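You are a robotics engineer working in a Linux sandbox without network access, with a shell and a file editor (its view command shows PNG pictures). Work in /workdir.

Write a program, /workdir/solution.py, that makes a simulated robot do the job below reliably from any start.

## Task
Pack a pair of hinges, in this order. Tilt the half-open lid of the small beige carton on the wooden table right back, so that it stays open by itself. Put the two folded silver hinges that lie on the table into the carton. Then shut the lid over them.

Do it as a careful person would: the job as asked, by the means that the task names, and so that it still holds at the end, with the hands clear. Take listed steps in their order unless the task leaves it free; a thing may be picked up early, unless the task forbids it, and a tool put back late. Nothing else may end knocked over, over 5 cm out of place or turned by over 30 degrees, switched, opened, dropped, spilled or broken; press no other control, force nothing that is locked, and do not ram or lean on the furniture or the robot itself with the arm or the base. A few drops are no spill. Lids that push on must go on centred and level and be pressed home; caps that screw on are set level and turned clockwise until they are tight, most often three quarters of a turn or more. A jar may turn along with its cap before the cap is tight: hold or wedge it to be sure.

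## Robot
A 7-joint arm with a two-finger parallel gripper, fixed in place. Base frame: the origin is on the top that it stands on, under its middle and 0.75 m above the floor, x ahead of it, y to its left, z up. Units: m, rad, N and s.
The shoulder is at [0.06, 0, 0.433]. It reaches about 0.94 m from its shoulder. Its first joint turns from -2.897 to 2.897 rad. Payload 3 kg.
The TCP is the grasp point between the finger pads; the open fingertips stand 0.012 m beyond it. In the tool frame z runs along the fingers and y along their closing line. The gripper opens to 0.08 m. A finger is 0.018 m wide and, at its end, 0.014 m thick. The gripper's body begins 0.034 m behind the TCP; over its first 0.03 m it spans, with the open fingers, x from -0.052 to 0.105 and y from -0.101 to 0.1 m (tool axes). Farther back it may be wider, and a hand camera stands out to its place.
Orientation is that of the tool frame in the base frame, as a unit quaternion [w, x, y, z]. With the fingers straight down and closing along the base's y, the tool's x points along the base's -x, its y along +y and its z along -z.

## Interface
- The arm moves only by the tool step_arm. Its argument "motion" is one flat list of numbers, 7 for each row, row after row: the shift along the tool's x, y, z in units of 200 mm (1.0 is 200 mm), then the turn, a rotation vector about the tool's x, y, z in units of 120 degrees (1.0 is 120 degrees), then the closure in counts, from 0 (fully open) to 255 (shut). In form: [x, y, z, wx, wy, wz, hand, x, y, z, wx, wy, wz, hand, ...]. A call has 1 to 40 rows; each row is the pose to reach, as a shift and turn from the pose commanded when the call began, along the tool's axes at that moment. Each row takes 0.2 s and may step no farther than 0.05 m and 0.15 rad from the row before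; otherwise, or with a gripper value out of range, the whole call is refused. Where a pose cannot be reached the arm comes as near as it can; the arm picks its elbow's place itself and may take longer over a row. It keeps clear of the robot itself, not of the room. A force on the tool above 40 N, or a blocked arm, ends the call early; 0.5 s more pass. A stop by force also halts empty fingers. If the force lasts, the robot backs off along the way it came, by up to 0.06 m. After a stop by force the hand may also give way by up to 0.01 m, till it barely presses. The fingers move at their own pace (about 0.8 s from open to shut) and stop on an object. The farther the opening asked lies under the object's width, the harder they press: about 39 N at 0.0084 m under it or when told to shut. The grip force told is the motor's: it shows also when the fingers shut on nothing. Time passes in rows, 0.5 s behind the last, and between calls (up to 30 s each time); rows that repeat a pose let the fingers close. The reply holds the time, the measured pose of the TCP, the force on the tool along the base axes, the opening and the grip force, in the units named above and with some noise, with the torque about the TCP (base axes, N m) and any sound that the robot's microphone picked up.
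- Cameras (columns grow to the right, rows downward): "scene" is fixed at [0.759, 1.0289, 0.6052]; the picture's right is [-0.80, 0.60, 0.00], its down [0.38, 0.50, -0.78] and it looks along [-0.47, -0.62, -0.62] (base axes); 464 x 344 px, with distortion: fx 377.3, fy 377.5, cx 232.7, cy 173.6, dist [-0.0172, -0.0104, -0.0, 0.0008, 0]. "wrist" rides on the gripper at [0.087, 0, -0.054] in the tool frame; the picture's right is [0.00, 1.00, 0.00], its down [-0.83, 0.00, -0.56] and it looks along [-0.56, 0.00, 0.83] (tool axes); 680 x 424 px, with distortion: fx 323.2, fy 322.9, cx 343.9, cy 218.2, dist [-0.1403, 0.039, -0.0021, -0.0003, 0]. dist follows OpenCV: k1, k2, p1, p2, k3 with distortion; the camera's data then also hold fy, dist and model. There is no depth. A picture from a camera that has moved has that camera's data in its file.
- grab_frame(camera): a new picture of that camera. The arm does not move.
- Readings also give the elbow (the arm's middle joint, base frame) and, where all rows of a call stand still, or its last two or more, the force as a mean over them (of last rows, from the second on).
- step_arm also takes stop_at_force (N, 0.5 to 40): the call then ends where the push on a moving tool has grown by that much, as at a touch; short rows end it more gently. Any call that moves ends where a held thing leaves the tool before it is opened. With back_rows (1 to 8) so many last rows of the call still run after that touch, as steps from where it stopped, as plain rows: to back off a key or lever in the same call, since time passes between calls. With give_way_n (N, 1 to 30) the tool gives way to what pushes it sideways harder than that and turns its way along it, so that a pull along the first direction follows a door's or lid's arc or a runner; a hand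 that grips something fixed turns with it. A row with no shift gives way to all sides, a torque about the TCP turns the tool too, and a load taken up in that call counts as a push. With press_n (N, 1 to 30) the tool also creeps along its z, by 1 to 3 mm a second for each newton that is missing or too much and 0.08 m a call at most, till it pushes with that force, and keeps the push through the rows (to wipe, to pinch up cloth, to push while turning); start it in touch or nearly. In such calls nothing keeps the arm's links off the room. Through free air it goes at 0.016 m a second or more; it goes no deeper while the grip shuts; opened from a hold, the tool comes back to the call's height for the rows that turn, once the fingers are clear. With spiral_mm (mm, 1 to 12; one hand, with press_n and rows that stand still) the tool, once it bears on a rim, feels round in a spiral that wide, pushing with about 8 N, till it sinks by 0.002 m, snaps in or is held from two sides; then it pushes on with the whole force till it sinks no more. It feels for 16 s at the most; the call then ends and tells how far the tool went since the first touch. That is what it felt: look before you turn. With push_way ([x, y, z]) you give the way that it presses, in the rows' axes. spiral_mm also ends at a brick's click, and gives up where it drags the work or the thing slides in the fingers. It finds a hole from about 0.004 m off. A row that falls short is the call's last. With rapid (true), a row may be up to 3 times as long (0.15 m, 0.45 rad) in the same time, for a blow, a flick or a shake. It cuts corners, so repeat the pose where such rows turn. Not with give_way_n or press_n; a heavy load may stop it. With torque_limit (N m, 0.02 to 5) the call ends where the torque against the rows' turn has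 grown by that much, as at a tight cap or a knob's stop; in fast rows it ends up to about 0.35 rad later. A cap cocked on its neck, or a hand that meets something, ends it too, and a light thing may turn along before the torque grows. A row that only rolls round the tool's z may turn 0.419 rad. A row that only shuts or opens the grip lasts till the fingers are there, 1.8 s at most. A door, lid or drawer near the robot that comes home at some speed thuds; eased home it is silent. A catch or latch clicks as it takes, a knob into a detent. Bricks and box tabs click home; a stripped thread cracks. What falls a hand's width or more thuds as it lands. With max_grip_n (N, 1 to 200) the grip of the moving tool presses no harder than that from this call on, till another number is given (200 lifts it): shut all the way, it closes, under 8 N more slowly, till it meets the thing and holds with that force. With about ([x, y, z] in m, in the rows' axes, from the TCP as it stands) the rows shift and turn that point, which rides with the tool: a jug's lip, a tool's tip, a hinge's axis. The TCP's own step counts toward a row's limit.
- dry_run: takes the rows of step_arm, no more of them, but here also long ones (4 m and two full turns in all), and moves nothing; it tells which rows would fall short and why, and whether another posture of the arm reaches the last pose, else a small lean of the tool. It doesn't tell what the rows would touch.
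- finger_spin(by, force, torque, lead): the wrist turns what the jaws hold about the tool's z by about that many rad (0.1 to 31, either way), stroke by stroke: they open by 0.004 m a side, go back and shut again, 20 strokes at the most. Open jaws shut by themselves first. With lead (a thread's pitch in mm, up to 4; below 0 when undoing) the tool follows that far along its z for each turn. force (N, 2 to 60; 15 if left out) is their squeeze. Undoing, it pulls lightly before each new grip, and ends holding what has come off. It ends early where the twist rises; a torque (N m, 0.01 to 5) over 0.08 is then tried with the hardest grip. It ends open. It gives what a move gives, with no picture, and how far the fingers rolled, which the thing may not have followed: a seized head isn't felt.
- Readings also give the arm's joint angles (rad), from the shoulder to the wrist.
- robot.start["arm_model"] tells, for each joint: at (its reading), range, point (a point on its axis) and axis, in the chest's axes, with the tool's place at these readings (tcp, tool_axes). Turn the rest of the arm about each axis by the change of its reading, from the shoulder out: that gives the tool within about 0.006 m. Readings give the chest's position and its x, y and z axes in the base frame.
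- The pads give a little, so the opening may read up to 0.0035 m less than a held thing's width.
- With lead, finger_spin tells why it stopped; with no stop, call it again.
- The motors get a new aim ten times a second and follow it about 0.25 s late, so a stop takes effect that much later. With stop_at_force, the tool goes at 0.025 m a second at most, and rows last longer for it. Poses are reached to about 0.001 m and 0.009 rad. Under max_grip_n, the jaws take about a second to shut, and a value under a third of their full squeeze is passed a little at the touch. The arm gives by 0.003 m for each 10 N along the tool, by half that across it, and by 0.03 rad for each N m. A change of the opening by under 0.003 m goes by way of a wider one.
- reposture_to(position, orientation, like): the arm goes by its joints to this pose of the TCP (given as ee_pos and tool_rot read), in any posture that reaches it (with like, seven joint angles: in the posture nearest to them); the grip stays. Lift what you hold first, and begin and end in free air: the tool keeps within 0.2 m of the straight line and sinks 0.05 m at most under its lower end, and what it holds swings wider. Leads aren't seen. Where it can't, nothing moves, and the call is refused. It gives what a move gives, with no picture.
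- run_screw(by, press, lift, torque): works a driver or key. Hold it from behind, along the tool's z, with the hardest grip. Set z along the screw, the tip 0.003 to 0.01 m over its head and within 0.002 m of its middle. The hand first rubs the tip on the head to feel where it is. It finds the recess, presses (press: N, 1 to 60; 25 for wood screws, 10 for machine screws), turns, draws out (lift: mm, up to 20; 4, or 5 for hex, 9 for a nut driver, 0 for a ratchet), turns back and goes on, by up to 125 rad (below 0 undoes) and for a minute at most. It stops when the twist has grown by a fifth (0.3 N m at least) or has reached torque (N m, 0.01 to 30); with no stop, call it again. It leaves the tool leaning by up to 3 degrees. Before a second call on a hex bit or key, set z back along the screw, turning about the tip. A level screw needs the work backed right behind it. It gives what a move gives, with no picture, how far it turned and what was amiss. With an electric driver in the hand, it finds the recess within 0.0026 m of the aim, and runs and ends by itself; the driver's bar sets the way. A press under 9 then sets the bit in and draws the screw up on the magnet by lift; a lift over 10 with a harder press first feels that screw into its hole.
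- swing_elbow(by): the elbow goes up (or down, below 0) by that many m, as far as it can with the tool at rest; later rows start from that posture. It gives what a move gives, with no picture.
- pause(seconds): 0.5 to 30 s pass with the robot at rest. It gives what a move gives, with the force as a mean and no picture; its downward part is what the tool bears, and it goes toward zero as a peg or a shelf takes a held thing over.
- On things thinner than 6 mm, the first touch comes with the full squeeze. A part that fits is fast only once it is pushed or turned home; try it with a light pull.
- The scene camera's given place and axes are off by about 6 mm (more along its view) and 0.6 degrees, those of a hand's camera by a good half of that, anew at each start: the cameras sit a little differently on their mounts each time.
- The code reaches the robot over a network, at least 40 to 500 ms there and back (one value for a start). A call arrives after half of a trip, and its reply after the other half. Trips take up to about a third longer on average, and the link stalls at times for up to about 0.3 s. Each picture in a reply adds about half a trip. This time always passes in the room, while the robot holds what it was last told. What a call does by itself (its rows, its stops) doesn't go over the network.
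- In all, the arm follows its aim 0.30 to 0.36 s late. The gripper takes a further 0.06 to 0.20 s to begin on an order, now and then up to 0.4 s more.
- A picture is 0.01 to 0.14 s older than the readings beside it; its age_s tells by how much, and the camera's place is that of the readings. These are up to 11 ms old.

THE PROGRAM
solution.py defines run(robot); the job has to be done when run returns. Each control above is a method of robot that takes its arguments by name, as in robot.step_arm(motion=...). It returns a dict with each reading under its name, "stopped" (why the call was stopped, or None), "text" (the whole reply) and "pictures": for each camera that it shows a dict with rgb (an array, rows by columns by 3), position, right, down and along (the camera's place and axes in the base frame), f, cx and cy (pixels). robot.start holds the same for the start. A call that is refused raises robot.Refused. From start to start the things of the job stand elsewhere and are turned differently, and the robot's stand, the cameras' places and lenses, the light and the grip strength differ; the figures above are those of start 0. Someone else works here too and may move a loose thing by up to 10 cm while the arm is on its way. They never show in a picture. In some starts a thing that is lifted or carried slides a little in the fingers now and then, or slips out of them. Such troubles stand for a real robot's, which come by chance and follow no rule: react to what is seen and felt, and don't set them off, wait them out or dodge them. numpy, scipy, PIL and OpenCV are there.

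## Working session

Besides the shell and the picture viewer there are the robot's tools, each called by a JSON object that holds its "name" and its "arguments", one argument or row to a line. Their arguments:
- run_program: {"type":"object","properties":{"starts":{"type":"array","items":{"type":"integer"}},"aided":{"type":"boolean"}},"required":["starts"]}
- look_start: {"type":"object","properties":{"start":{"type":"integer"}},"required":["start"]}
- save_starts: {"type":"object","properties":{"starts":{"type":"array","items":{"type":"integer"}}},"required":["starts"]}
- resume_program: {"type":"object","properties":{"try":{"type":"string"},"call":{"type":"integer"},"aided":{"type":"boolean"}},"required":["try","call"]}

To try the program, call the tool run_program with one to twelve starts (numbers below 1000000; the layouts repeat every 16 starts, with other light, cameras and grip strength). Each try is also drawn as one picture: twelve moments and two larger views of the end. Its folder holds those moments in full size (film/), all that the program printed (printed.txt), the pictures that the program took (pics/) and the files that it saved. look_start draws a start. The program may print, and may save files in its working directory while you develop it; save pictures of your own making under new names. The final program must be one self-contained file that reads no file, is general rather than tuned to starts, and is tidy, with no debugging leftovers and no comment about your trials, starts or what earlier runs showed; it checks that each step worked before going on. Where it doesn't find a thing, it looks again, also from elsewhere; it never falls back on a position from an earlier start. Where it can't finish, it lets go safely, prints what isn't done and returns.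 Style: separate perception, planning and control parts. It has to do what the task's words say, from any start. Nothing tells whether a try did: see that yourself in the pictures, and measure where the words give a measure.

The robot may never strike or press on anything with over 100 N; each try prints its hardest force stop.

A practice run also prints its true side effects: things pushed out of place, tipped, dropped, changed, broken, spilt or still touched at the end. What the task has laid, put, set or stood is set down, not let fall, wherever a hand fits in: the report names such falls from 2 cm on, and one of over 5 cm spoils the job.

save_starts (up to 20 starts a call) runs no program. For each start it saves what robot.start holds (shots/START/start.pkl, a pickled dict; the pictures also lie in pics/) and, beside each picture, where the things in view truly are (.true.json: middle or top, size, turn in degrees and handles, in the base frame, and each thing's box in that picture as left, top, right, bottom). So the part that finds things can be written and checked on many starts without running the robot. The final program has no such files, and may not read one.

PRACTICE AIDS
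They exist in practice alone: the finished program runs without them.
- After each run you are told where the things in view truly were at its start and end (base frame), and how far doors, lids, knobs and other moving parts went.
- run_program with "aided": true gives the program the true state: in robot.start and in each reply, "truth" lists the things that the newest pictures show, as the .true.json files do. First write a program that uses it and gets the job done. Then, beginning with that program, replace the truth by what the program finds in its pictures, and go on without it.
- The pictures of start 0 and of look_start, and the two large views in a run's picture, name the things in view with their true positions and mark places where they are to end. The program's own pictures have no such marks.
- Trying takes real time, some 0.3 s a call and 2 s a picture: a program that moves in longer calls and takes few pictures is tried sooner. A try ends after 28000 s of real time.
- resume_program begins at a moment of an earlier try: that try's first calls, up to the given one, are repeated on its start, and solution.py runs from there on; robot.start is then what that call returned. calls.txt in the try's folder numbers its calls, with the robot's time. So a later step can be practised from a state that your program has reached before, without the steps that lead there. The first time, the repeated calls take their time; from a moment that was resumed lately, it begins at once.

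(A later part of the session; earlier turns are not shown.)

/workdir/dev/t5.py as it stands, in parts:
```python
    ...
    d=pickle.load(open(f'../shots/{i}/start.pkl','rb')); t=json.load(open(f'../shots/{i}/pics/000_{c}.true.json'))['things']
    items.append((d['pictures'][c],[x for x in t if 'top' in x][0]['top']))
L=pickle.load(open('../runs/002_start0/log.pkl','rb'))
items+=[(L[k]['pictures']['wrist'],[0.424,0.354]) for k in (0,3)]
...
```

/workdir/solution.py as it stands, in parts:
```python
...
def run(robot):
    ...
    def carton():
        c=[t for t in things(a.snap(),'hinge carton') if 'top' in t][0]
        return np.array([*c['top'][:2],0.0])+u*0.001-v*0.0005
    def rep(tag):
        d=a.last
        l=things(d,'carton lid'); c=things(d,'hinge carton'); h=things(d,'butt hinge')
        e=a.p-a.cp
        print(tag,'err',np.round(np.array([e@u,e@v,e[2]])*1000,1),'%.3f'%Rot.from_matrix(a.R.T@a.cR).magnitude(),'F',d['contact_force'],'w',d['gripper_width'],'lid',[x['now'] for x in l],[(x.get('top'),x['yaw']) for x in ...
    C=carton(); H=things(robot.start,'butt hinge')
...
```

View /workdir/dev/m.png

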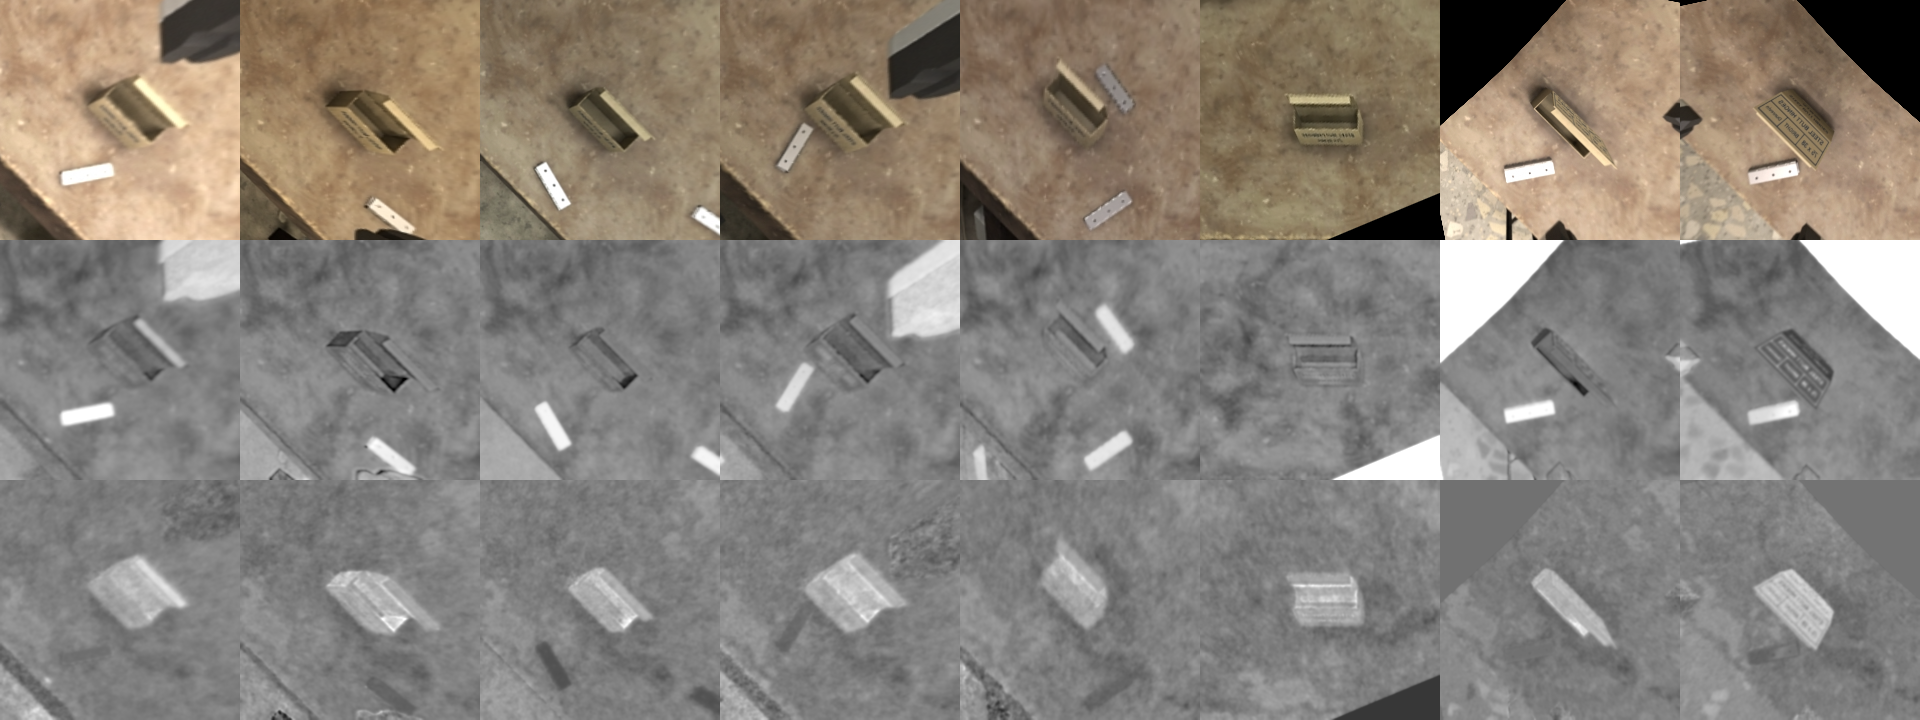

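```bash
mkdir -p /workdir/src; cd /workdir/src; cat > 0_head.py <<'E'
"""Pack two folded hinges: open the carton's lid, lay the hinges in, shut the lid.

The file has five parts: shapes, perception, planning, control and the job itself.
Lengths are in metres and angles in radians, in the robot's base frame; the table is z = 0.
"""
from dataclasses import dataclass, replace

import cv2
import numpy as np
from scipy.optimize import least_squares, minimize
from scipy.spatial.transform import Rotation

rad = np.radians
UP = np.array([0.0, 0.0, 1.0])


class Trouble(Exception):
    """A step that cannot be finished."""


# ======================================================================================
# Shapes
# ======================================================================================

HINGE_HALF = np.array([0.0375, 0.011, 0.0025])
CARTON_HALF_LENGTH, CARTON_HALF_WIDTH, CARTON_HEIGHT, CARD = 0.0475, 0.017, 0.027, 0.0015
LID_LENGTH, LID_STOP = 0.035, rad(150)
FLAP_RADIUS, FLAP_DEPTH, FLAP_HALF_LENGTH = 0.0322, 0.0075, 0.0427

FINGER_TIP, FINGER_HALF_WIDTH, FINGER_THICKNESS, MAX_OPENING = 0.012, 0.009, 0.014, 0.08
CAMERA_PLACE, CAMERA_SLANT = np.array([0.087, 0.0, -0.054]), rad(34.3)


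def level(angle):
    """The level unit vector that points at this angle."""
    return np.array([np.cos(angle), np.sin(angle), 0.0])


def bearing(vector):
    return float(np.arctan2(vector[1], vector[0]))


def turn(rotation_vector):
    return cv2.Rodrigues(np.asarray(rotation_vector, float))[0]


def turn_between(first, second):
    """The rotation vector from one set of axes to another, along the first."""
    return Rotation.from_matrix(first.T @ second).as_rotvec()


def gap(first, second):
    """The distance between two places, seen from above."""
    return float(np.hypot(first[0] - second[0], first[1] - second[1]))


@dataclass(frozen=True)
class Pose:
    """A place and three axes (the columns of a rotation matrix)."""
    place: np.ndarray
    axes: np.ndarray

    def outer(self, points):
        return self.place + np.asarray(points) @ self.axes.T

    def inner(self, points):
        return (np.asarray(points) - self.place) @ self.axes

    def shifted(self, shift):
        return Pose(self.place + shift, self.axes)

    def backed(self, distance):
        return self.shifted(-distance * self.axes[:, 2])

    def carrying(self, pose):
        return Pose(self.outer(pose.place), self.axes @ pose.axes)

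    def holding(self, pose):
        return Pose(self.inner(pose.place), self.axes.T @ pose.axes)


CORNERS = np.array([[x, y, z] for x in (-1, 1) for y in (-1, 1) for z in (-1, 1)], float)
EDGES = np.array([(i, i | bit) for i in range(8) for bit in (1, 2, 4) if not i & bit])


@dataclass(frozen=True)
class Box:
    pose: Pose
    half: np.ndarray

    @staticmethod
    def spanning(frame, low, high):
        low, high = np.array(low, float), np.array(high, float)
        return Box(Pose(frame.outer((low + high) / 2), frame.axes), np.abs(high - low) / 2)

    def corners(self):
        return self.pose.outer(CORNERS * self.half)

    def outline(self, spacing=0.003):
        """Points along all twelve edges."""
        return np.vstack([np.linspace(a, b, 2 + int(np.linalg.norm(b - a) / spacing))
                          for a, b in self.corners()[EDGES]])

    def distance(self, points):
        """Signed distances of points from the box."""
        beyond = np.abs(self.pose.inner(points)) - self.half
        return np.linalg.norm(np.maximum(beyond, 0), axis=-1) + np.minimum(beyond.max(-1), 0)

    def hides(self, eye, points, slack=0.0002):
        """Which points the box hides from the eye."""
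        start = self.pose.inner(eye)
        way = self.pose.inner(points) - start
        way[np.abs(way) < 1e-9] = 1e-9
        low, high = (slack - self.half - start) / way, (self.half - slack - start) / way
        enter, leave = np.minimum(low, high).max(-1), np.maximum(low, high).min(-1)
        return (enter < leave) & (enter < 1) & (leave > 0)


BASE = Pose(np.zeros(3), np.eye(3))
STAND = Box.spanning(BASE, [-0.25, -0.125, 0.06], [0.15, 0.212, 0.105])


def level_pose(x, y, z, yaw):
    return Pose(np.array([x, y, z]), turn(UP * yaw))


def hinge_box(pose):
    """A folded hinge: its x runs along the knuckle, its z through the leaves."""
    return Box(pose, HINGE_HALF)


def finger_boxes(tool, opening):
    steps = [(FINGER_TIP, -0.007, FINGER_THICKNESS), (-0.007, -0.02, 0.022), (-0.02, -0.034, 0.028)]
    return [Box.spanning(tool, [-FINGER_HALF_WIDTH, side * opening / 2, front],
                         [FINGER_HALF_WIDTH, side * (opening / 2 + thickness), back])
            for front, back, thickness in steps for side in (-1, 1)]


def palm_boxes(tool):
    return [Box.spanning(tool, [-0.052, -0.045, -0.2], [0.045, 0.045, -0.034]),
            Box.spanning(tool, [-0.033, -0.103, -0.1], [0.033, 0.103, -0.034]),
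            Box.spanning(tool, [0.03, -0.028, -0.11], [0.112, 0.028, -0.034])]


@dataclass(frozen=True)
class Carton:
    """The carton: its x runs along the lid's fold and its y from the fold to the front."""
    x: float
    y: float
    yaw: float
    lid: float

    @property
    def frame(self):
        return level_pose(self.x, self.y, 0.0, self.yaw)

    @property
    def place(self):
        return np.array([self.x, self.y, 0.0])

    def lid_frame(self, angle=None):
        """At the fold: y runs out along the lid and z through its printed face."""
        fold = np.array([0.0, -CARTON_HALF_WIDTH - CARD / 2, CARTON_HEIGHT])
        return self.frame.carrying(Pose(fold, turn([self.lid if angle is None else angle, 0, 0])))

    def body_box(self):
        a, b = CARTON_HALF_LENGTH, CARTON_HALF_WIDTH
        return Box.spanning(self.frame, [-a, -b, 0], [a, b, CARTON_HEIGHT])

    def wall_boxes(self):
        a, b, h, frame = CARTON_HALF_LENGTH, CARTON_HALF_WIDTH, CARTON_HEIGHT, self.frame
        return [Box.spanning(frame, low, high) for s in (-1, 1) for low, high in (
            ([-a, s * b, 0], [a, s * (b - CARD), h]), ([s * a, -b, 0], [s * (a - CARD), b, h]))]

    def lid_boxes(self):
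        lid, a, f = self.lid_frame(), CARTON_HALF_LENGTH, FLAP_HALF_LENGTH
        return [Box.spanning(lid, [-a, 0, 0], [a, LID_LENGTH, CARD]),
                Box.spanning(lid, [-f, FLAP_RADIUS - CARD / 2, -FLAP_DEPTH], [f, FLAP_RADIUS + CARD / 2, 0])]

    def boxes(self):
        return [self.body_box()] + self.lid_boxes()
E
cat > 2_plan.py <<'E'
# ======================================================================================
# Planning
# ======================================================================================

SHOULDER = np.array([0.06, 0.0, 0.433])
WRIST_BACK, WRIST_SIDE = 0.207, 0.088
WRIST_SPAN = (0.225, 0.715)
WRIST_TWIST = (rad(70), rad(380))
TRAVEL_HEIGHT, SURVEY_HEIGHT = 0.09, 0.40
PINCH_OPENING, PICK_OPENING, RELEASE_OPENING = 0.023, 0.036, 0.027
PINCH_RADIUS, PINCH_END = 0.030, rad(119)


def tool_axes(heading, lean=0.0):
    """Fingers down and the camera's side at this heading; a lean points the fingers that way."""
    ahead = level(heading)
    return np.column_stack([ahead, np.cross(-UP, ahead), -UP]) @ turn([0, lean, 0])


def tool_with(point, at, axes):
    """The pose with these axes that brings a point of the tool to a place."""
    return Pose(at - axes @ np.asarray(point), axes)


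def azimuth(place):
    return bearing(place - SHOULDER)


def swing_of(pose):
    """The rotation vector that takes fingers from straight down to this pose's lean."""
    axis = np.cross(-UP, pose.axes[:, 2])
    size = np.linalg.norm(axis)
    return axis if size < 1e-9 else axis / size * np.arctan2(size, -pose.axes[2, 2])


def twist_of(pose):
    """The hand's heading from the arm's own, counted round the way that the last joint can go."""
    heading = bearing(turn(-swing_of(pose)) @ pose.axes[:, 0])
    return (heading - azimuth(pose.place) - rad(45)) % (2 * np.pi) + rad(45)


def wrist_span(pose):
    """How far the wrist is from the shoulder."""
    x, y, z = pose.backed(WRIST_BACK).inner(SHOULDER)
    return float(np.hypot(np.hypot(x, y) - WRIST_SIDE, z))


def in_reach(pose):
    return (WRIST_SPAN[0] <= wrist_span(pose) <= WRIST_SPAN[1]
            and WRIST_TWIST[0] <= twist_of(pose) <= WRIST_TWIST[1])


def within_reach(pose, margin=0.003):
    """The pose, drawn in or pushed out as far as the arm needs."""
    outward = level(azimuth(pose.place))
    for _ in range(150):
        span = wrist_span(pose)
        if span > WRIST_SPAN[1] - margin:
            pose = pose.shifted(-0.002 * outward)
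        elif span < WRIST_SPAN[0] + margin:
            pose = pose.shifted(0.002 * outward)
        else:
            break
    return pose


def clearance(first, second):
    """The least distance between two groups of boxes; below zero they overlap."""
    least = 0.05
    for a in first:
        for b in second:
            if b.distance(a.pose.place) - np.linalg.norm(a.half) < least:
                least = min(least, a.distance(b.outline()).min(), b.distance(a.outline()).min())
    return least


def hand_clearance(tool, opening, obstacles):
    """The hand's distance from the obstacles, and the palm's from the table."""
    palm = palm_boxes(tool)
    lowest = min(box.corners()[:, 2].min() for box in palm)
    return min(lowest - 0.01, clearance(palm + finger_boxes(tool, opening), obstacles))


def travel(start, goal, height=TRAVEL_HEIGHT):
    """Up, across and down, turning the way that the wrist allows and keeping off the stand."""
    first, last = (np.array([*p.place[:2], max(p.place[2], height)]) for p in (start, goal))
    twists, swings = (twist_of(start), twist_of(goal)), (swing_of(start), swing_of(goal))
    count = 2 + int(max(np.linalg.norm(last - first) / 0.04, abs(twists[1] - twists[0]) / 0.25))
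    across = []
    for share in np.linspace(0, 1, count):
        place = first + share * (last - first)
        heading = azimuth(place) + twists[0] + share * (twists[1] - twists[0])
        axes = turn(swings[0] + share * (swings[1] - swings[0])) @ tool_axes(heading)
        pose = within_reach(Pose(place, axes))
        while clearance(palm_boxes(pose), [STAND]) < 0.012:
            pose = within_reach(pose.shifted(0.01 * UP))
        across.append(pose)
    return across + [goal]


def view_pose(target, heading, distance, lean=0.0):
    """The pose from which the hand's camera looks at the target, or the nearest in reach."""
    axes = tool_axes(heading, lean)
    sight = np.array([-np.sin(CAMERA_SLANT), 0, np.cos(CAMERA_SLANT)])
    return within_reach(tool_with(CAMERA_PLACE + distance * sight, target, axes), margin=0.01)


def survey_pose(target):
    """A pose above everything on the table with the target in the middle of the picture."""
    axes = tool_axes(azimuth(target) + np.pi, rad(15))
    place = target + 0.07 * axes[:, 0]
    return within_reach(Pose(np.array([*place[:2], SURVEY_HEIGHT]), axes), margin=0.02)


def pinch_pose(carton, angle, side, radius=PINCH_RADIUS):
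    """Fingers along the lid, one on its printed face and one on the edge of its flap."""
    lid = carton.lid_frame(angle)
    along, out = side * lid.axes[:, 0], -lid.axes[:, 1]
    return Pose(lid.outer([0, radius, (CARD - FLAP_DEPTH) / 2]),
                np.column_stack([along, np.cross(out, along), out]))


def pinch_arc(carton, first, last, side, sink):
    """Swing the pinched lid about its fold, sunk a little so that the carton stays on the table."""
    count = 2 + int(abs(last - first) / rad(3))
    return [pinch_pose(carton, angle, side, PINCH_RADIUS - sink) for angle in np.linspace(first, last, count)]


def flap_press_arc(carton, heading):
    """The shut fingertips ride on the flap's edge and take the lid down to its stop."""
    angles = np.arange(carton.lid - rad(4), LID_STOP + rad(2), rad(3))
    return [tool_with([0, 0, FINGER_TIP], carton.lid_frame(angle).outer([0, FLAP_RADIUS, -FLAP_DEPTH]),
                      tool_axes(heading)).shifted(-0.0005 * UP) for angle in angles]


def shutting_arc(carton, side):
    """The shut fingers take the lid's edge up from behind, then its printed face down."""
    front = carton.frame.axes[:, 1]
    axes, overlap = tool_axes(bearing(side * front)), 0.007
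    edge = [side * FINGER_HALF_WIDTH, 0, FINGER_TIP]
    poses = []
    for angle in np.linspace(carton.lid, 0, 2 + int(abs(carton.lid) / rad(6))):
        lid = carton.lid_frame(angle)
        touch = (lid.outer([0, LID_LENGTH, CARD]) - overlap * UP if angle > np.pi / 2
                 else lid.outer([0, LID_LENGTH - overlap, CARD]))
        poses.append(tool_with(edge, touch, axes))
    start = poses[0].shifted(-0.008 * front + (0.008 * UP if carton.lid < rad(60) else 0))
    return [start] + poses


def pick_pose(hinge, end, lean):
    """Grip a hinge across one end, with the rest of it pointing to the camera's side."""
    ahead = end * level(bearing(hinge.axes[:, 0]))
    heel = np.array([*hinge.place[:2], 0.0]) - (HINGE_HALF[0] - 0.001) * ahead
    heel = heel + (2 * FINGER_HALF_WIDTH * ahead if lean < 0 else 0)
    edge = [FINGER_HALF_WIDTH if lean < 0 else -FINGER_HALF_WIDTH, 0, FINGER_TIP]
    return tool_with(edge, heel, tool_axes(bearing(ahead), lean))


def hover_over(pose, height):
    return within_reach(pose.shifted(height * UP), margin=0.0)


def pick_choices(hinge, obstacles):
    """(end, lean) of the grips that the hand fits into and reaches, the best first."""
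    choices = []
    for end in (1, -1):
        for lean in rad([10, 5, 15, 0, 20, 25]):
            pose = pick_pose(hinge, end, lean)
            if in_reach(pose):
                room = min(hand_clearance(p, PICK_OPENING, obstacles) for p in (pose, hover_over(pose, 0.025)))
                if room > 0.003:
                    cost = abs(lean - rad(9)) - 40 * min(room, 0.012) + 20 * max(0, wrist_span(pose) - 0.70)
                    choices.append((cost, end, lean))
    return [choice[1:] for choice in sorted(choices)]


def placing_pose(carton, held, side, floor):
    """The fingers don't fit into the carton: they stay over its rim and slant the hinge's free end
    down to the floor, no more steeply than they must. Returns None where no slant will do."""
    ahead = side * carton.frame.axes[:, 0]
    toe = held.outer([HINGE_HALF[0], 0, HINGE_HALF[2]])
    obstacles = carton.boxes()
    for lift in (0.0, 0.004, 0.008, 0.012):
        for slant in rad(np.arange(16, 37)):
            at = carton.place + (HINGE_HALF[0] + 0.001) * ahead + (floor + lift) * UP
            pose = tool_with(toe, at, tool_axes(bearing(ahead), -slant) @ held.axes.T)
            if (clearance(finger_boxes(pose, RELEASE_OPENING), obstacles) > 0.0015
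                    and hand_clearance(pose, RELEASE_OPENING, obstacles) > 0.0015):
                return pose
    return None
E
cat > 3_ctl.py <<'E'
# ======================================================================================
# Control
# ======================================================================================

class Interrupted(Exception):
    """A move that ended before its last pose."""


class Arm:
    """Moves the hand through poses given in the base frame."""

    def __init__(self, robot):
        self.robot = robot
        self.closure = 0.0
        self._note(robot.start)
        self.aim = self.pose

    def _note(self, reading):
        self.reading = reading
        w, x, y, z = reading["tool_rot"]
        self.pose = Pose(np.array(reading["ee_pos"], float), Rotation.from_quat([x, y, z, w]).as_matrix())

    @property
    def opening(self):
        return float(self.reading["gripper_width"])

    def _rows(self, poses):
        return [float(value) for pose in poses for value in (
            *self.aim.inner(pose.place) / 0.2, *turn_between(self.aim.axes, pose.axes) / rad(120), self.closure)]

    def _steps(self, poses, step):
        steps, last = [], self.aim
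        for pose in poses:
            shift, rotation = pose.place - last.place, turn_between(last.axes, pose.axes)
            count = 1 + int(max(np.linalg.norm(shift) / step, np.linalg.norm(rotation) / 0.14))
            steps += [Pose(last.place + shift * k / count, last.axes @ turn(rotation * k / count))
                      for k in range(1, count + 1)]
            last = pose
        return steps

    def reaches(self, poses):
        """Whether the arm could go through these poses from where it is."""
        if len(poses) > 40:
            poses = [poses[k] for k in np.linspace(0, len(poses) - 1, 40).round().astype(int)]
        try:
            return "would fall short" not in self.robot.dry_run(motion=self._rows(poses))["text"]
        except self.robot.Refused:
            return False

    def move(self, poses, step=0.04, rest=1, bearing_down=False, **options):
        """Go through the poses. In free air the next move starts from the measured pose, which takes
        out the servo's error; while bearing down on something it starts from the commanded one."""
        steps = self._steps(poses, step)
        steps += steps[-1:] * rest
        while steps:
            turned = np.array([np.linalg.norm(turn_between(self.aim.axes, p.axes)) for p in steps[:40]])
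            count = int(np.argmax(turned > 2.8)) or len(turned)
            part, steps = steps[:count], steps[count:]
            self._note(self.robot.step_arm(motion=self._rows(part), **options))
            self.aim = part[-1]
            astray = (np.linalg.norm(self.pose.place - self.aim.place) > 0.008
                      or np.linalg.norm(turn_between(self.pose.axes, self.aim.axes)) > 0.04)
            if self.reading["stopped"] or astray:
                self.aim = self.pose
                raise Interrupted(self.reading["stopped"] or "the arm fell short")
        if not bearing_down:
            self.aim = self.pose

    def settle(self, pose, tolerance=0.0007):
        """Take out what is left between the hand and a pose in free air."""
        for _ in range(2):
            if np.linalg.norm(self.pose.place - pose.place) > tolerance:
                self.move([pose], step=0.005)

    def set_fingers(self, opening):
        """The opening for the moves to come."""
        self.closure = float(np.clip(255 * (1 - opening / MAX_OPENING), 0, 255))

    def grip(self, opening, rest=3, **options):
        """Move the fingers alone."""
        self.set_fingers(opening)
        self.move([self.aim], rest=rest, bearing_down=True, **options)

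    def force(self):
        """The mean force on the hand at rest."""
        self._note(self.robot.pause(seconds=0.8))
        return np.array(self.reading["contact_force"], float)

    def picture(self, camera="wrist"):
        return self.robot.grab_frame(camera=camera)["pictures"][camera]
E
cd ..; cat > dev/e5.py <<'E'
import pickle
def things(d,name): return [t for t in d['truth'] if t['name']==name]
def run(robot):
    arm=Arm(robot); LOG=[]
    def snap(tag,cam='wrist'):
        d=robot.grab_frame(camera=cam); LOG.append(dict(tag=tag,pic=d['pictures'][cam],truth=d['truth'],reading=arm.reading)); pickle.dump(LOG,open('log.pkl','wb')); return d
    def carton(d):
        c=[t for t in things(d,'hinge carton') if 'top' in t][0]; l=things(d,'carton lid')[0]
        return Carton(c['top'][0]+0.001,c['top'][1],rad(c['yaw'])+np.pi,rad(l['now']))
    def rep(tag):
        d=arm.reading
        l=things(d,'carton lid'); c=things(d,'hinge carton'); h=things(d,'butt hinge')
        print(tag,'F',d['contact_force'],'w',d['gripper_width'],'lid',[x['now'] for x in l],[(x.get('top'),x['yaw']) for x in c if 'top' in x],[(x['centre'],x['yaw'],x['tilt']) for x in h if np.linalg.norm(x['centre']-arm.pose.place)<0.1],[l for l in d['text'].split('\n') if 'sound' in l])
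    def go(p,h=TRAVEL_HEIGHT): arm.move(travel(arm.pose,p,h))
    C=carton(robot.start)
    H=[level_pose(*h['centre'][:2],0.0025,rad(h['yaw']+90)) for h in things(robot.start,'butt hinge')]
    go(survey_pose(C.place),SURVEY_HEIGHT); snap('survey')
    for k,(hd,dist,lean) in enumerate([(C.yaw+np.pi/2,0.24,0),(C.yaw+1.5*np.pi,0.2,0.2),(C.yaw+np.pi,0.2,0.2)]):
        go(view_pose(C.place+0.02*UP,hd,dist,lean)); C=carton(snap('calib'))
    arm.set_fingers(PINCH_OPENING); side=-1
    p=pinch_pose(C,C.lid,side); go(p.backed(0.035)); C=carton(snap('prepinch')); p=pinch_pose(C,C.lid,side)
    arm.move([p.backed(0.022),p],step=0.01); arm.settle(p)
    arm.grip(0,rest=5,max_grip_n=8); rep('pinch')
    for a,b in ((C.lid,rad(92)),(rad(92),PINCH_END)):
        arm.move(pinch_arc(C,a,b,side,0.0013),bearing_down=True); rep('swing')
    arm.grip(0.02,max_grip_n=200); arm.move([arm.pose.backed(0.035)])
    arm.set_fingers(0); go(view_pose(C.place+0.03*UP,C.yaw+np.pi,0.16,0.1)); C=carton(snap('prepress'))
    arc=flap_press_arc(C,C.yaw+np.pi); go(arc[0].shifted(0.01*UP)); arm.move(arc,step=0.005); rep('pressed')
    go(view_pose(C.place+0.03*UP,C.yaw+np.pi,0.16,0.1)); C=carton(snap('opened'))
    for k,h in enumerate(H):
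        ch=pick_choices(h,C.boxes()+[STAND]+[hinge_box(o) for o in H[k+1:]])
        print(np.round(h.place,3),[(e,round(np.degrees(l))) for e,l in ch])
        for e,l in ch:
            p=pick_pose(h,e,l)
            if arm.reaches(travel(arm.pose,hover_over(p,0.05))+[p]): break
            print('dry no')
        else: continue
        arm.set_fingers(PICK_OPENING); go(hover_over(p,0.05)); d=snap('hover')
        hh=[x for x in things(d,'butt hinge') if gap(x['centre'],h.place)<0.02]
        if not hh: print('moved!',things(d,'butt hinge')); continue
        arm.move([hover_over(p,0.02),p.shifted(0.004*UP)],step=0.015); arm.move([p],step=0.003,bearing_down=True); rep('down %s'%np.round((arm.pose.place-p.place)*1000,1))
        arm.grip(0); rep('grip'); snap('gripped')
        held=p.holding(Pose(h.place,tool_axes(bearing(p.axes[:,0]))))
        try:
            arm.move([hover_over(p,0.02)],step=0.01)
            side=1 if twist_of(p)>rad(270) else -1
            q=placing_pose(C,held,side,0.0025+0.005*k)
            go(q.shifted(0.05*UP)); C=carton(snap('over')); rep('over')
            q=placing_pose(C,held,side,0.0025+0.005*k)
            arm.move([q.shifted(0.028*UP)],step=0.01); arm.settle(q.shifted(0.028*UP)); snap('low')
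            arm.move([q],step=0.007); rep('in'); snap('in')
        except Interrupted as ex:
            print('INT',ex); rep('int'); snap('int'); arm.move([arm.pose.shifted(0.05*UP)]); snap('int'); continue
        arm.grip(RELEASE_OPENING); rep('rel')
        arm.move([q.shifted(0.04*UP)],step=0.015); go(view_pose(C.place+0.01*UP,bearing(q.axes[:,0]),0.17,0.2)); C=carton(snap('placed')); rep('placed')
    arc=shutting_arc(C,1); arm.set_fingers(0); go(hover_over(arc[0],0.05)); snap('preshut')
    arm.move(arc[:1],step=0.015)
    for i in range(1,len(arc),7):
        arm.move(arc[i:i+7],step=0.005,bearing_down=True); rep('shut')
    arm.move([arc[-1].shifted(-0.0015*UP)],bearing_down=True); rep('press')
    go(view_pose(C.place+0.02*UP,C.yaw+np.pi/2,0.17,0)); snap('shut'); rep('end')
    go(view_pose(C.place+0.02*UP,C.yaw+np.pi,0.17,0)); snap('shut')
E
cat src/0_head.py src/2_plan.py src/3_ctl.py dev/e5.py > solution.py; python3 -c "import solution"
```

```text
(no output)
```

{"name": "run_program", "arguments": {
  "starts": [3],
  "aided": true
}}

```text
start 3: the program ran to its end; ended at 160 s after 76 calls; force stops 0; side effects: none; picture: runs/006_start3/film.png
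truly, at the start (base frame, m): carton lid middle [0.431, 0.347, 0.045], turned to 65.0 degrees (shut 0.0, open 150.0); butt hinge middle [0.609, 0.51, 0.003], turned -57.0 degrees; hinge carton top [0.424, 0.354, 0.001], turned -135.0 degrees; butt hinge middle [0.353, 0.452, 0.003], turned 149.0 degrees; hinge leaf middle [0.354, 0.451, 0.005], turned to 180.0 degrees (shut 180.0, open 0.0); hinge carton middle [0.424, 0.354, 0.014], turned -135.0 degrees; hinge leaf middle [0.608, 0.511, 0.005], turned to 180.0 degrees (shut 180.0, open 0.0)
truly, at the end (base frame, m): carton lid middle [0.421, 0.357, 0.027], turned to -0.0 degrees (shut 0.0, open 150.0); hinge carton top [0.423, 0.356, 0.001], turned -135.0 degrees; hinge carton middle [0.423, 0.356, 0.014], turned -135.0 degrees
truly, parts that move: carton lid turns from 0 (shut) to 150 (open) degrees: 65 at the start, -0 to 150 on the way, -0 at the end; hinge leaf turns from 180 (shut) to 0 (open) degrees: 180 at the start, 180 to 180 on the way, 180 at the end; hinge leaf turns from 180 (shut) to 0 (open) degrees: 180 at the start, 179.9 to 180 on the way, 179.9 at the end; hinge leaf turns from 180 (shut) to 0 (open) degrees: 180 at the start, 180 to 180 on the way, 180 at the end; twin electrodes slides from 0 (shut) to 31 (open) mm: -0 at the start, -0 to -0 on the way, -0 at the end; welding shuttle slides from 0 (shut) to 105 (open) mm: 0 at the start, 0 to 0 on the way, 0 at the end; hinge leaf turns from 180 (shut) to 0 (open) degrees: 179.9 at the start, 179.9 to 179.9 on the way, 179.9 at the end; hinge leaf turns from 180 (shut) to 0 (open) degrees: 179.8 at the start, 179.7 to 179.8 on the way, 179.7 at the end
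.036 lid [150.0] [([0.423, 0.355, 0.001], -135.0)] [([0.609, 0.51, 0.003], -57.0, 0)] []
grip F [0.2, -0.3, 0.2] w 0.0205 lid [150.0] [([0.423, 0.355, 0.001], -135.0)] [([0.609, 0.51, 0.003], -57.0, 0)] []
over F [0.1, 0.5, -0.9] w 0.0205 lid [150.0] [([0.423, 0.355, 0.001], -135.0)] [([0.43, 0.361, 0.074], -45.0, 32)] []
in F [0.5, -0.6, -0.2] w 0.0205 lid [150.0] [([0.423, 0.355, 0.001], -135.0)] [([0.43, 0.361, 0.025], -45.0, 32)] []
rel F [0.4, -0.1, 0.9] w 0.0274 lid [150.0] [([0.423, 0.355, 0.001], -135.0)] [([0.428, 0.359, 0.004], -45.0, 0)] []
placed F [0.4, 0.3, -0.2] w 0.0274 lid [150.0] [([0.423, 0.355, 0.001], -135.0)] [([0.428, 0.359, 0.004], -45.0, 0)] []
[0.353 0.452 0.002] [(-1, 10), (1, 10), (-1, 5), (1, 5), (1, 15), (-1, 15), (-1, 0), (1, 0), (1, 20), (1, 25), (-1, 20), (-1, 25)]
down [0.4 0.4 0.5] F [0.5, -0.8, 2.4] w 0.0364 lid [150.0] [([0.423, 0.355, 0.001], -135.0)] [([0.353, 0.452, 0.003], 149.0, 0)] []
grip F [-0.2, -0.6, 0.4] w 0.0204 lid [150.0] [([0.423, 0.355, 0.001], -135.0)] [([0.353, 0.452, 0.003], 149.0, 0)] []
over F [0.9, -0.3, -0.8] w 0.0204 lid [150.0] [([0.423, 0.355, 0.001], -135.0)] [([0.428, 0.359, 0.004], -45.0, 0), ([0.427, 0.36, 0.075], 135.0, 26)] []
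in F [-0.1, -0.2, -0.2] w 0.0204 lid [150.0] [([0.423, 0.355, 0.001], -135.0)] [([0.428, 0.359, 0.004], -45.0, 0), ([0.428, 0.359, 0.028], 135.0, 26)] []
rel F [0.6, -0.6, -0.6] w 0.0273 lid [150.0] [([0.423, 0.355, 0.001], -135.0)] [([0.428, 0.359, 0.004], -45.0, 0), ([0.427, 0.357, 0.009], 136.0, 0)] []
placed F [0.0, 0.5, -0.1] w 0.0273 lid [150.0] [([0.423, 0.355, 0.001], -135.0)] [([0.428, 0.359, 0.004], -45.0, 0), ([0.427, 0.357, 0.009], 136.0, 0)] []
shut F [-0.1, 0.6, 0.1] w 0.0 lid [116.2] [([0.423, 0.355, 0.001], -135.0)] [([0.428, 0.359, 0.004], -45.0, 0), ([0.426, 0.358, 0.009], 136.0, 0)] []
shut F [0.0, 1.0, 0.1] w 0.0 lid [77.6] [([0.423, 0.355, 0.001], -135.0)] [([0.428, 0.359, 0.004], -45.0, 0), ([0.426, 0.358, 0.009], 136.0, 0)] []
shut F [0.0, 0.3, 0.2] w 0.0 lid [38.6] [([0.423, 0.356, 0.001], -135.0)] [([0.428, 0.359, 0.004], -45.0, 0), ([0.426, 0.358, 0.009], 136.0, 0)] []
shut F [0.5, 0.7, -1.2] w 0.0 lid [-0.0] [([0.423, 0.356, 0.001], -135.0)] [([0.428, 0.359, 0.004], -45.0, 0), ([0.426, 0.358, 0.009], 136.0, 0)] []
press F [-0.3, 0.3, 0.3] w 0.0 lid [-0.0] [([0.423, 0.356, 0.001], -135.0)] [([0.428, 0.36, 0.004], -45.0, 0), ([0.426, 0.358, 0.009], 136.0, 0)] []
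end F [0.1, -0.2, 0.3] w 0.0 lid [-0.0] [([0.423, 0.356, 0.001], -135.0)] [] []
```

```bash
cd /workdir; cat > dev/show.py <<'E'
import sys,pickle,cv2,numpy as np
L=pickle.load(open(sys.argv[1]+'/log.pkl','rb')); idx=[int(k) for k in sys.argv[4:]] or range(len(L)); nc=int(sys.argv[2]); sc=float(sys.argv[3])
ims=[]
for k in idx:
    im=np.zeros((424,680,3),np.uint8); r=L[k]['pic']['rgb']; im[:r.shape[0],:r.shape[1]]=r
    im=cv2.resize(im,None,fx=sc,fy=sc,interpolation=cv2.INTER_AREA); cv2.putText(im,'%d %s'%(k,L[k]['tag']),(4,14),0,0.5,(255,255,0),1); ims.append(im)
while len(ims)%nc: ims.append(ims[0]*0)
cv2.imwrite('/workdir/dev/m.png',np.vstack([np.hstack(ims[i:i+nc]) for i in range(0,len(ims),nc)])[...,::-1])
E
python3 dev/show.py runs/006_start3 4 0.7 0 2 4 5 6 7 8 9 10 11 12 13 15 17 18 21
```

```text
(no output)
```

View /workdir/dev/m.png

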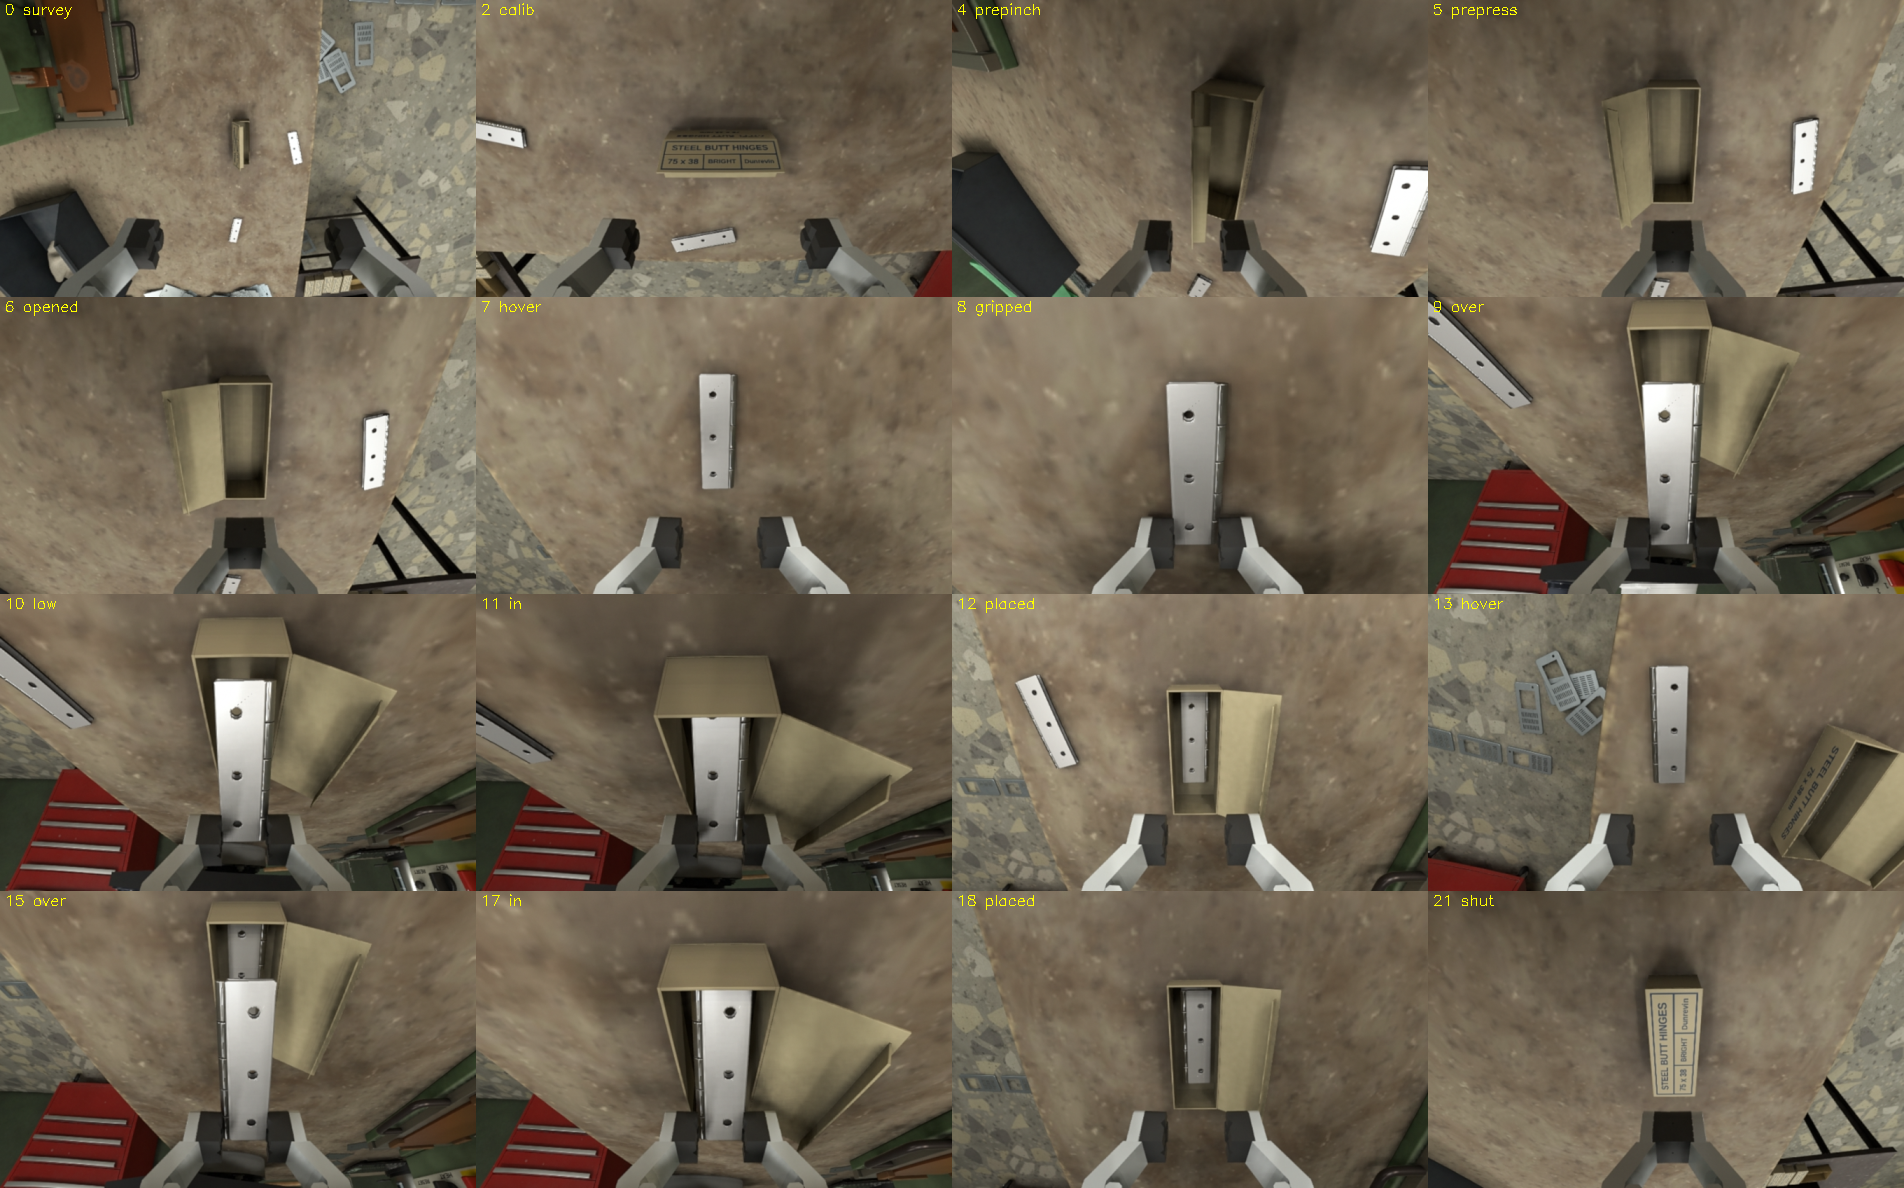

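```bash
cd /workdir; sed -i 's/^import pickle$/import pickle,builtins\ndef print(*a): builtins.print(*a,file=open("notes.txt","a"))/' dev/e5.py; cat src/0_head.py src/2_plan.py src/3_ctl.py dev/e5.py > solution.py
```

```text
(no output)
```

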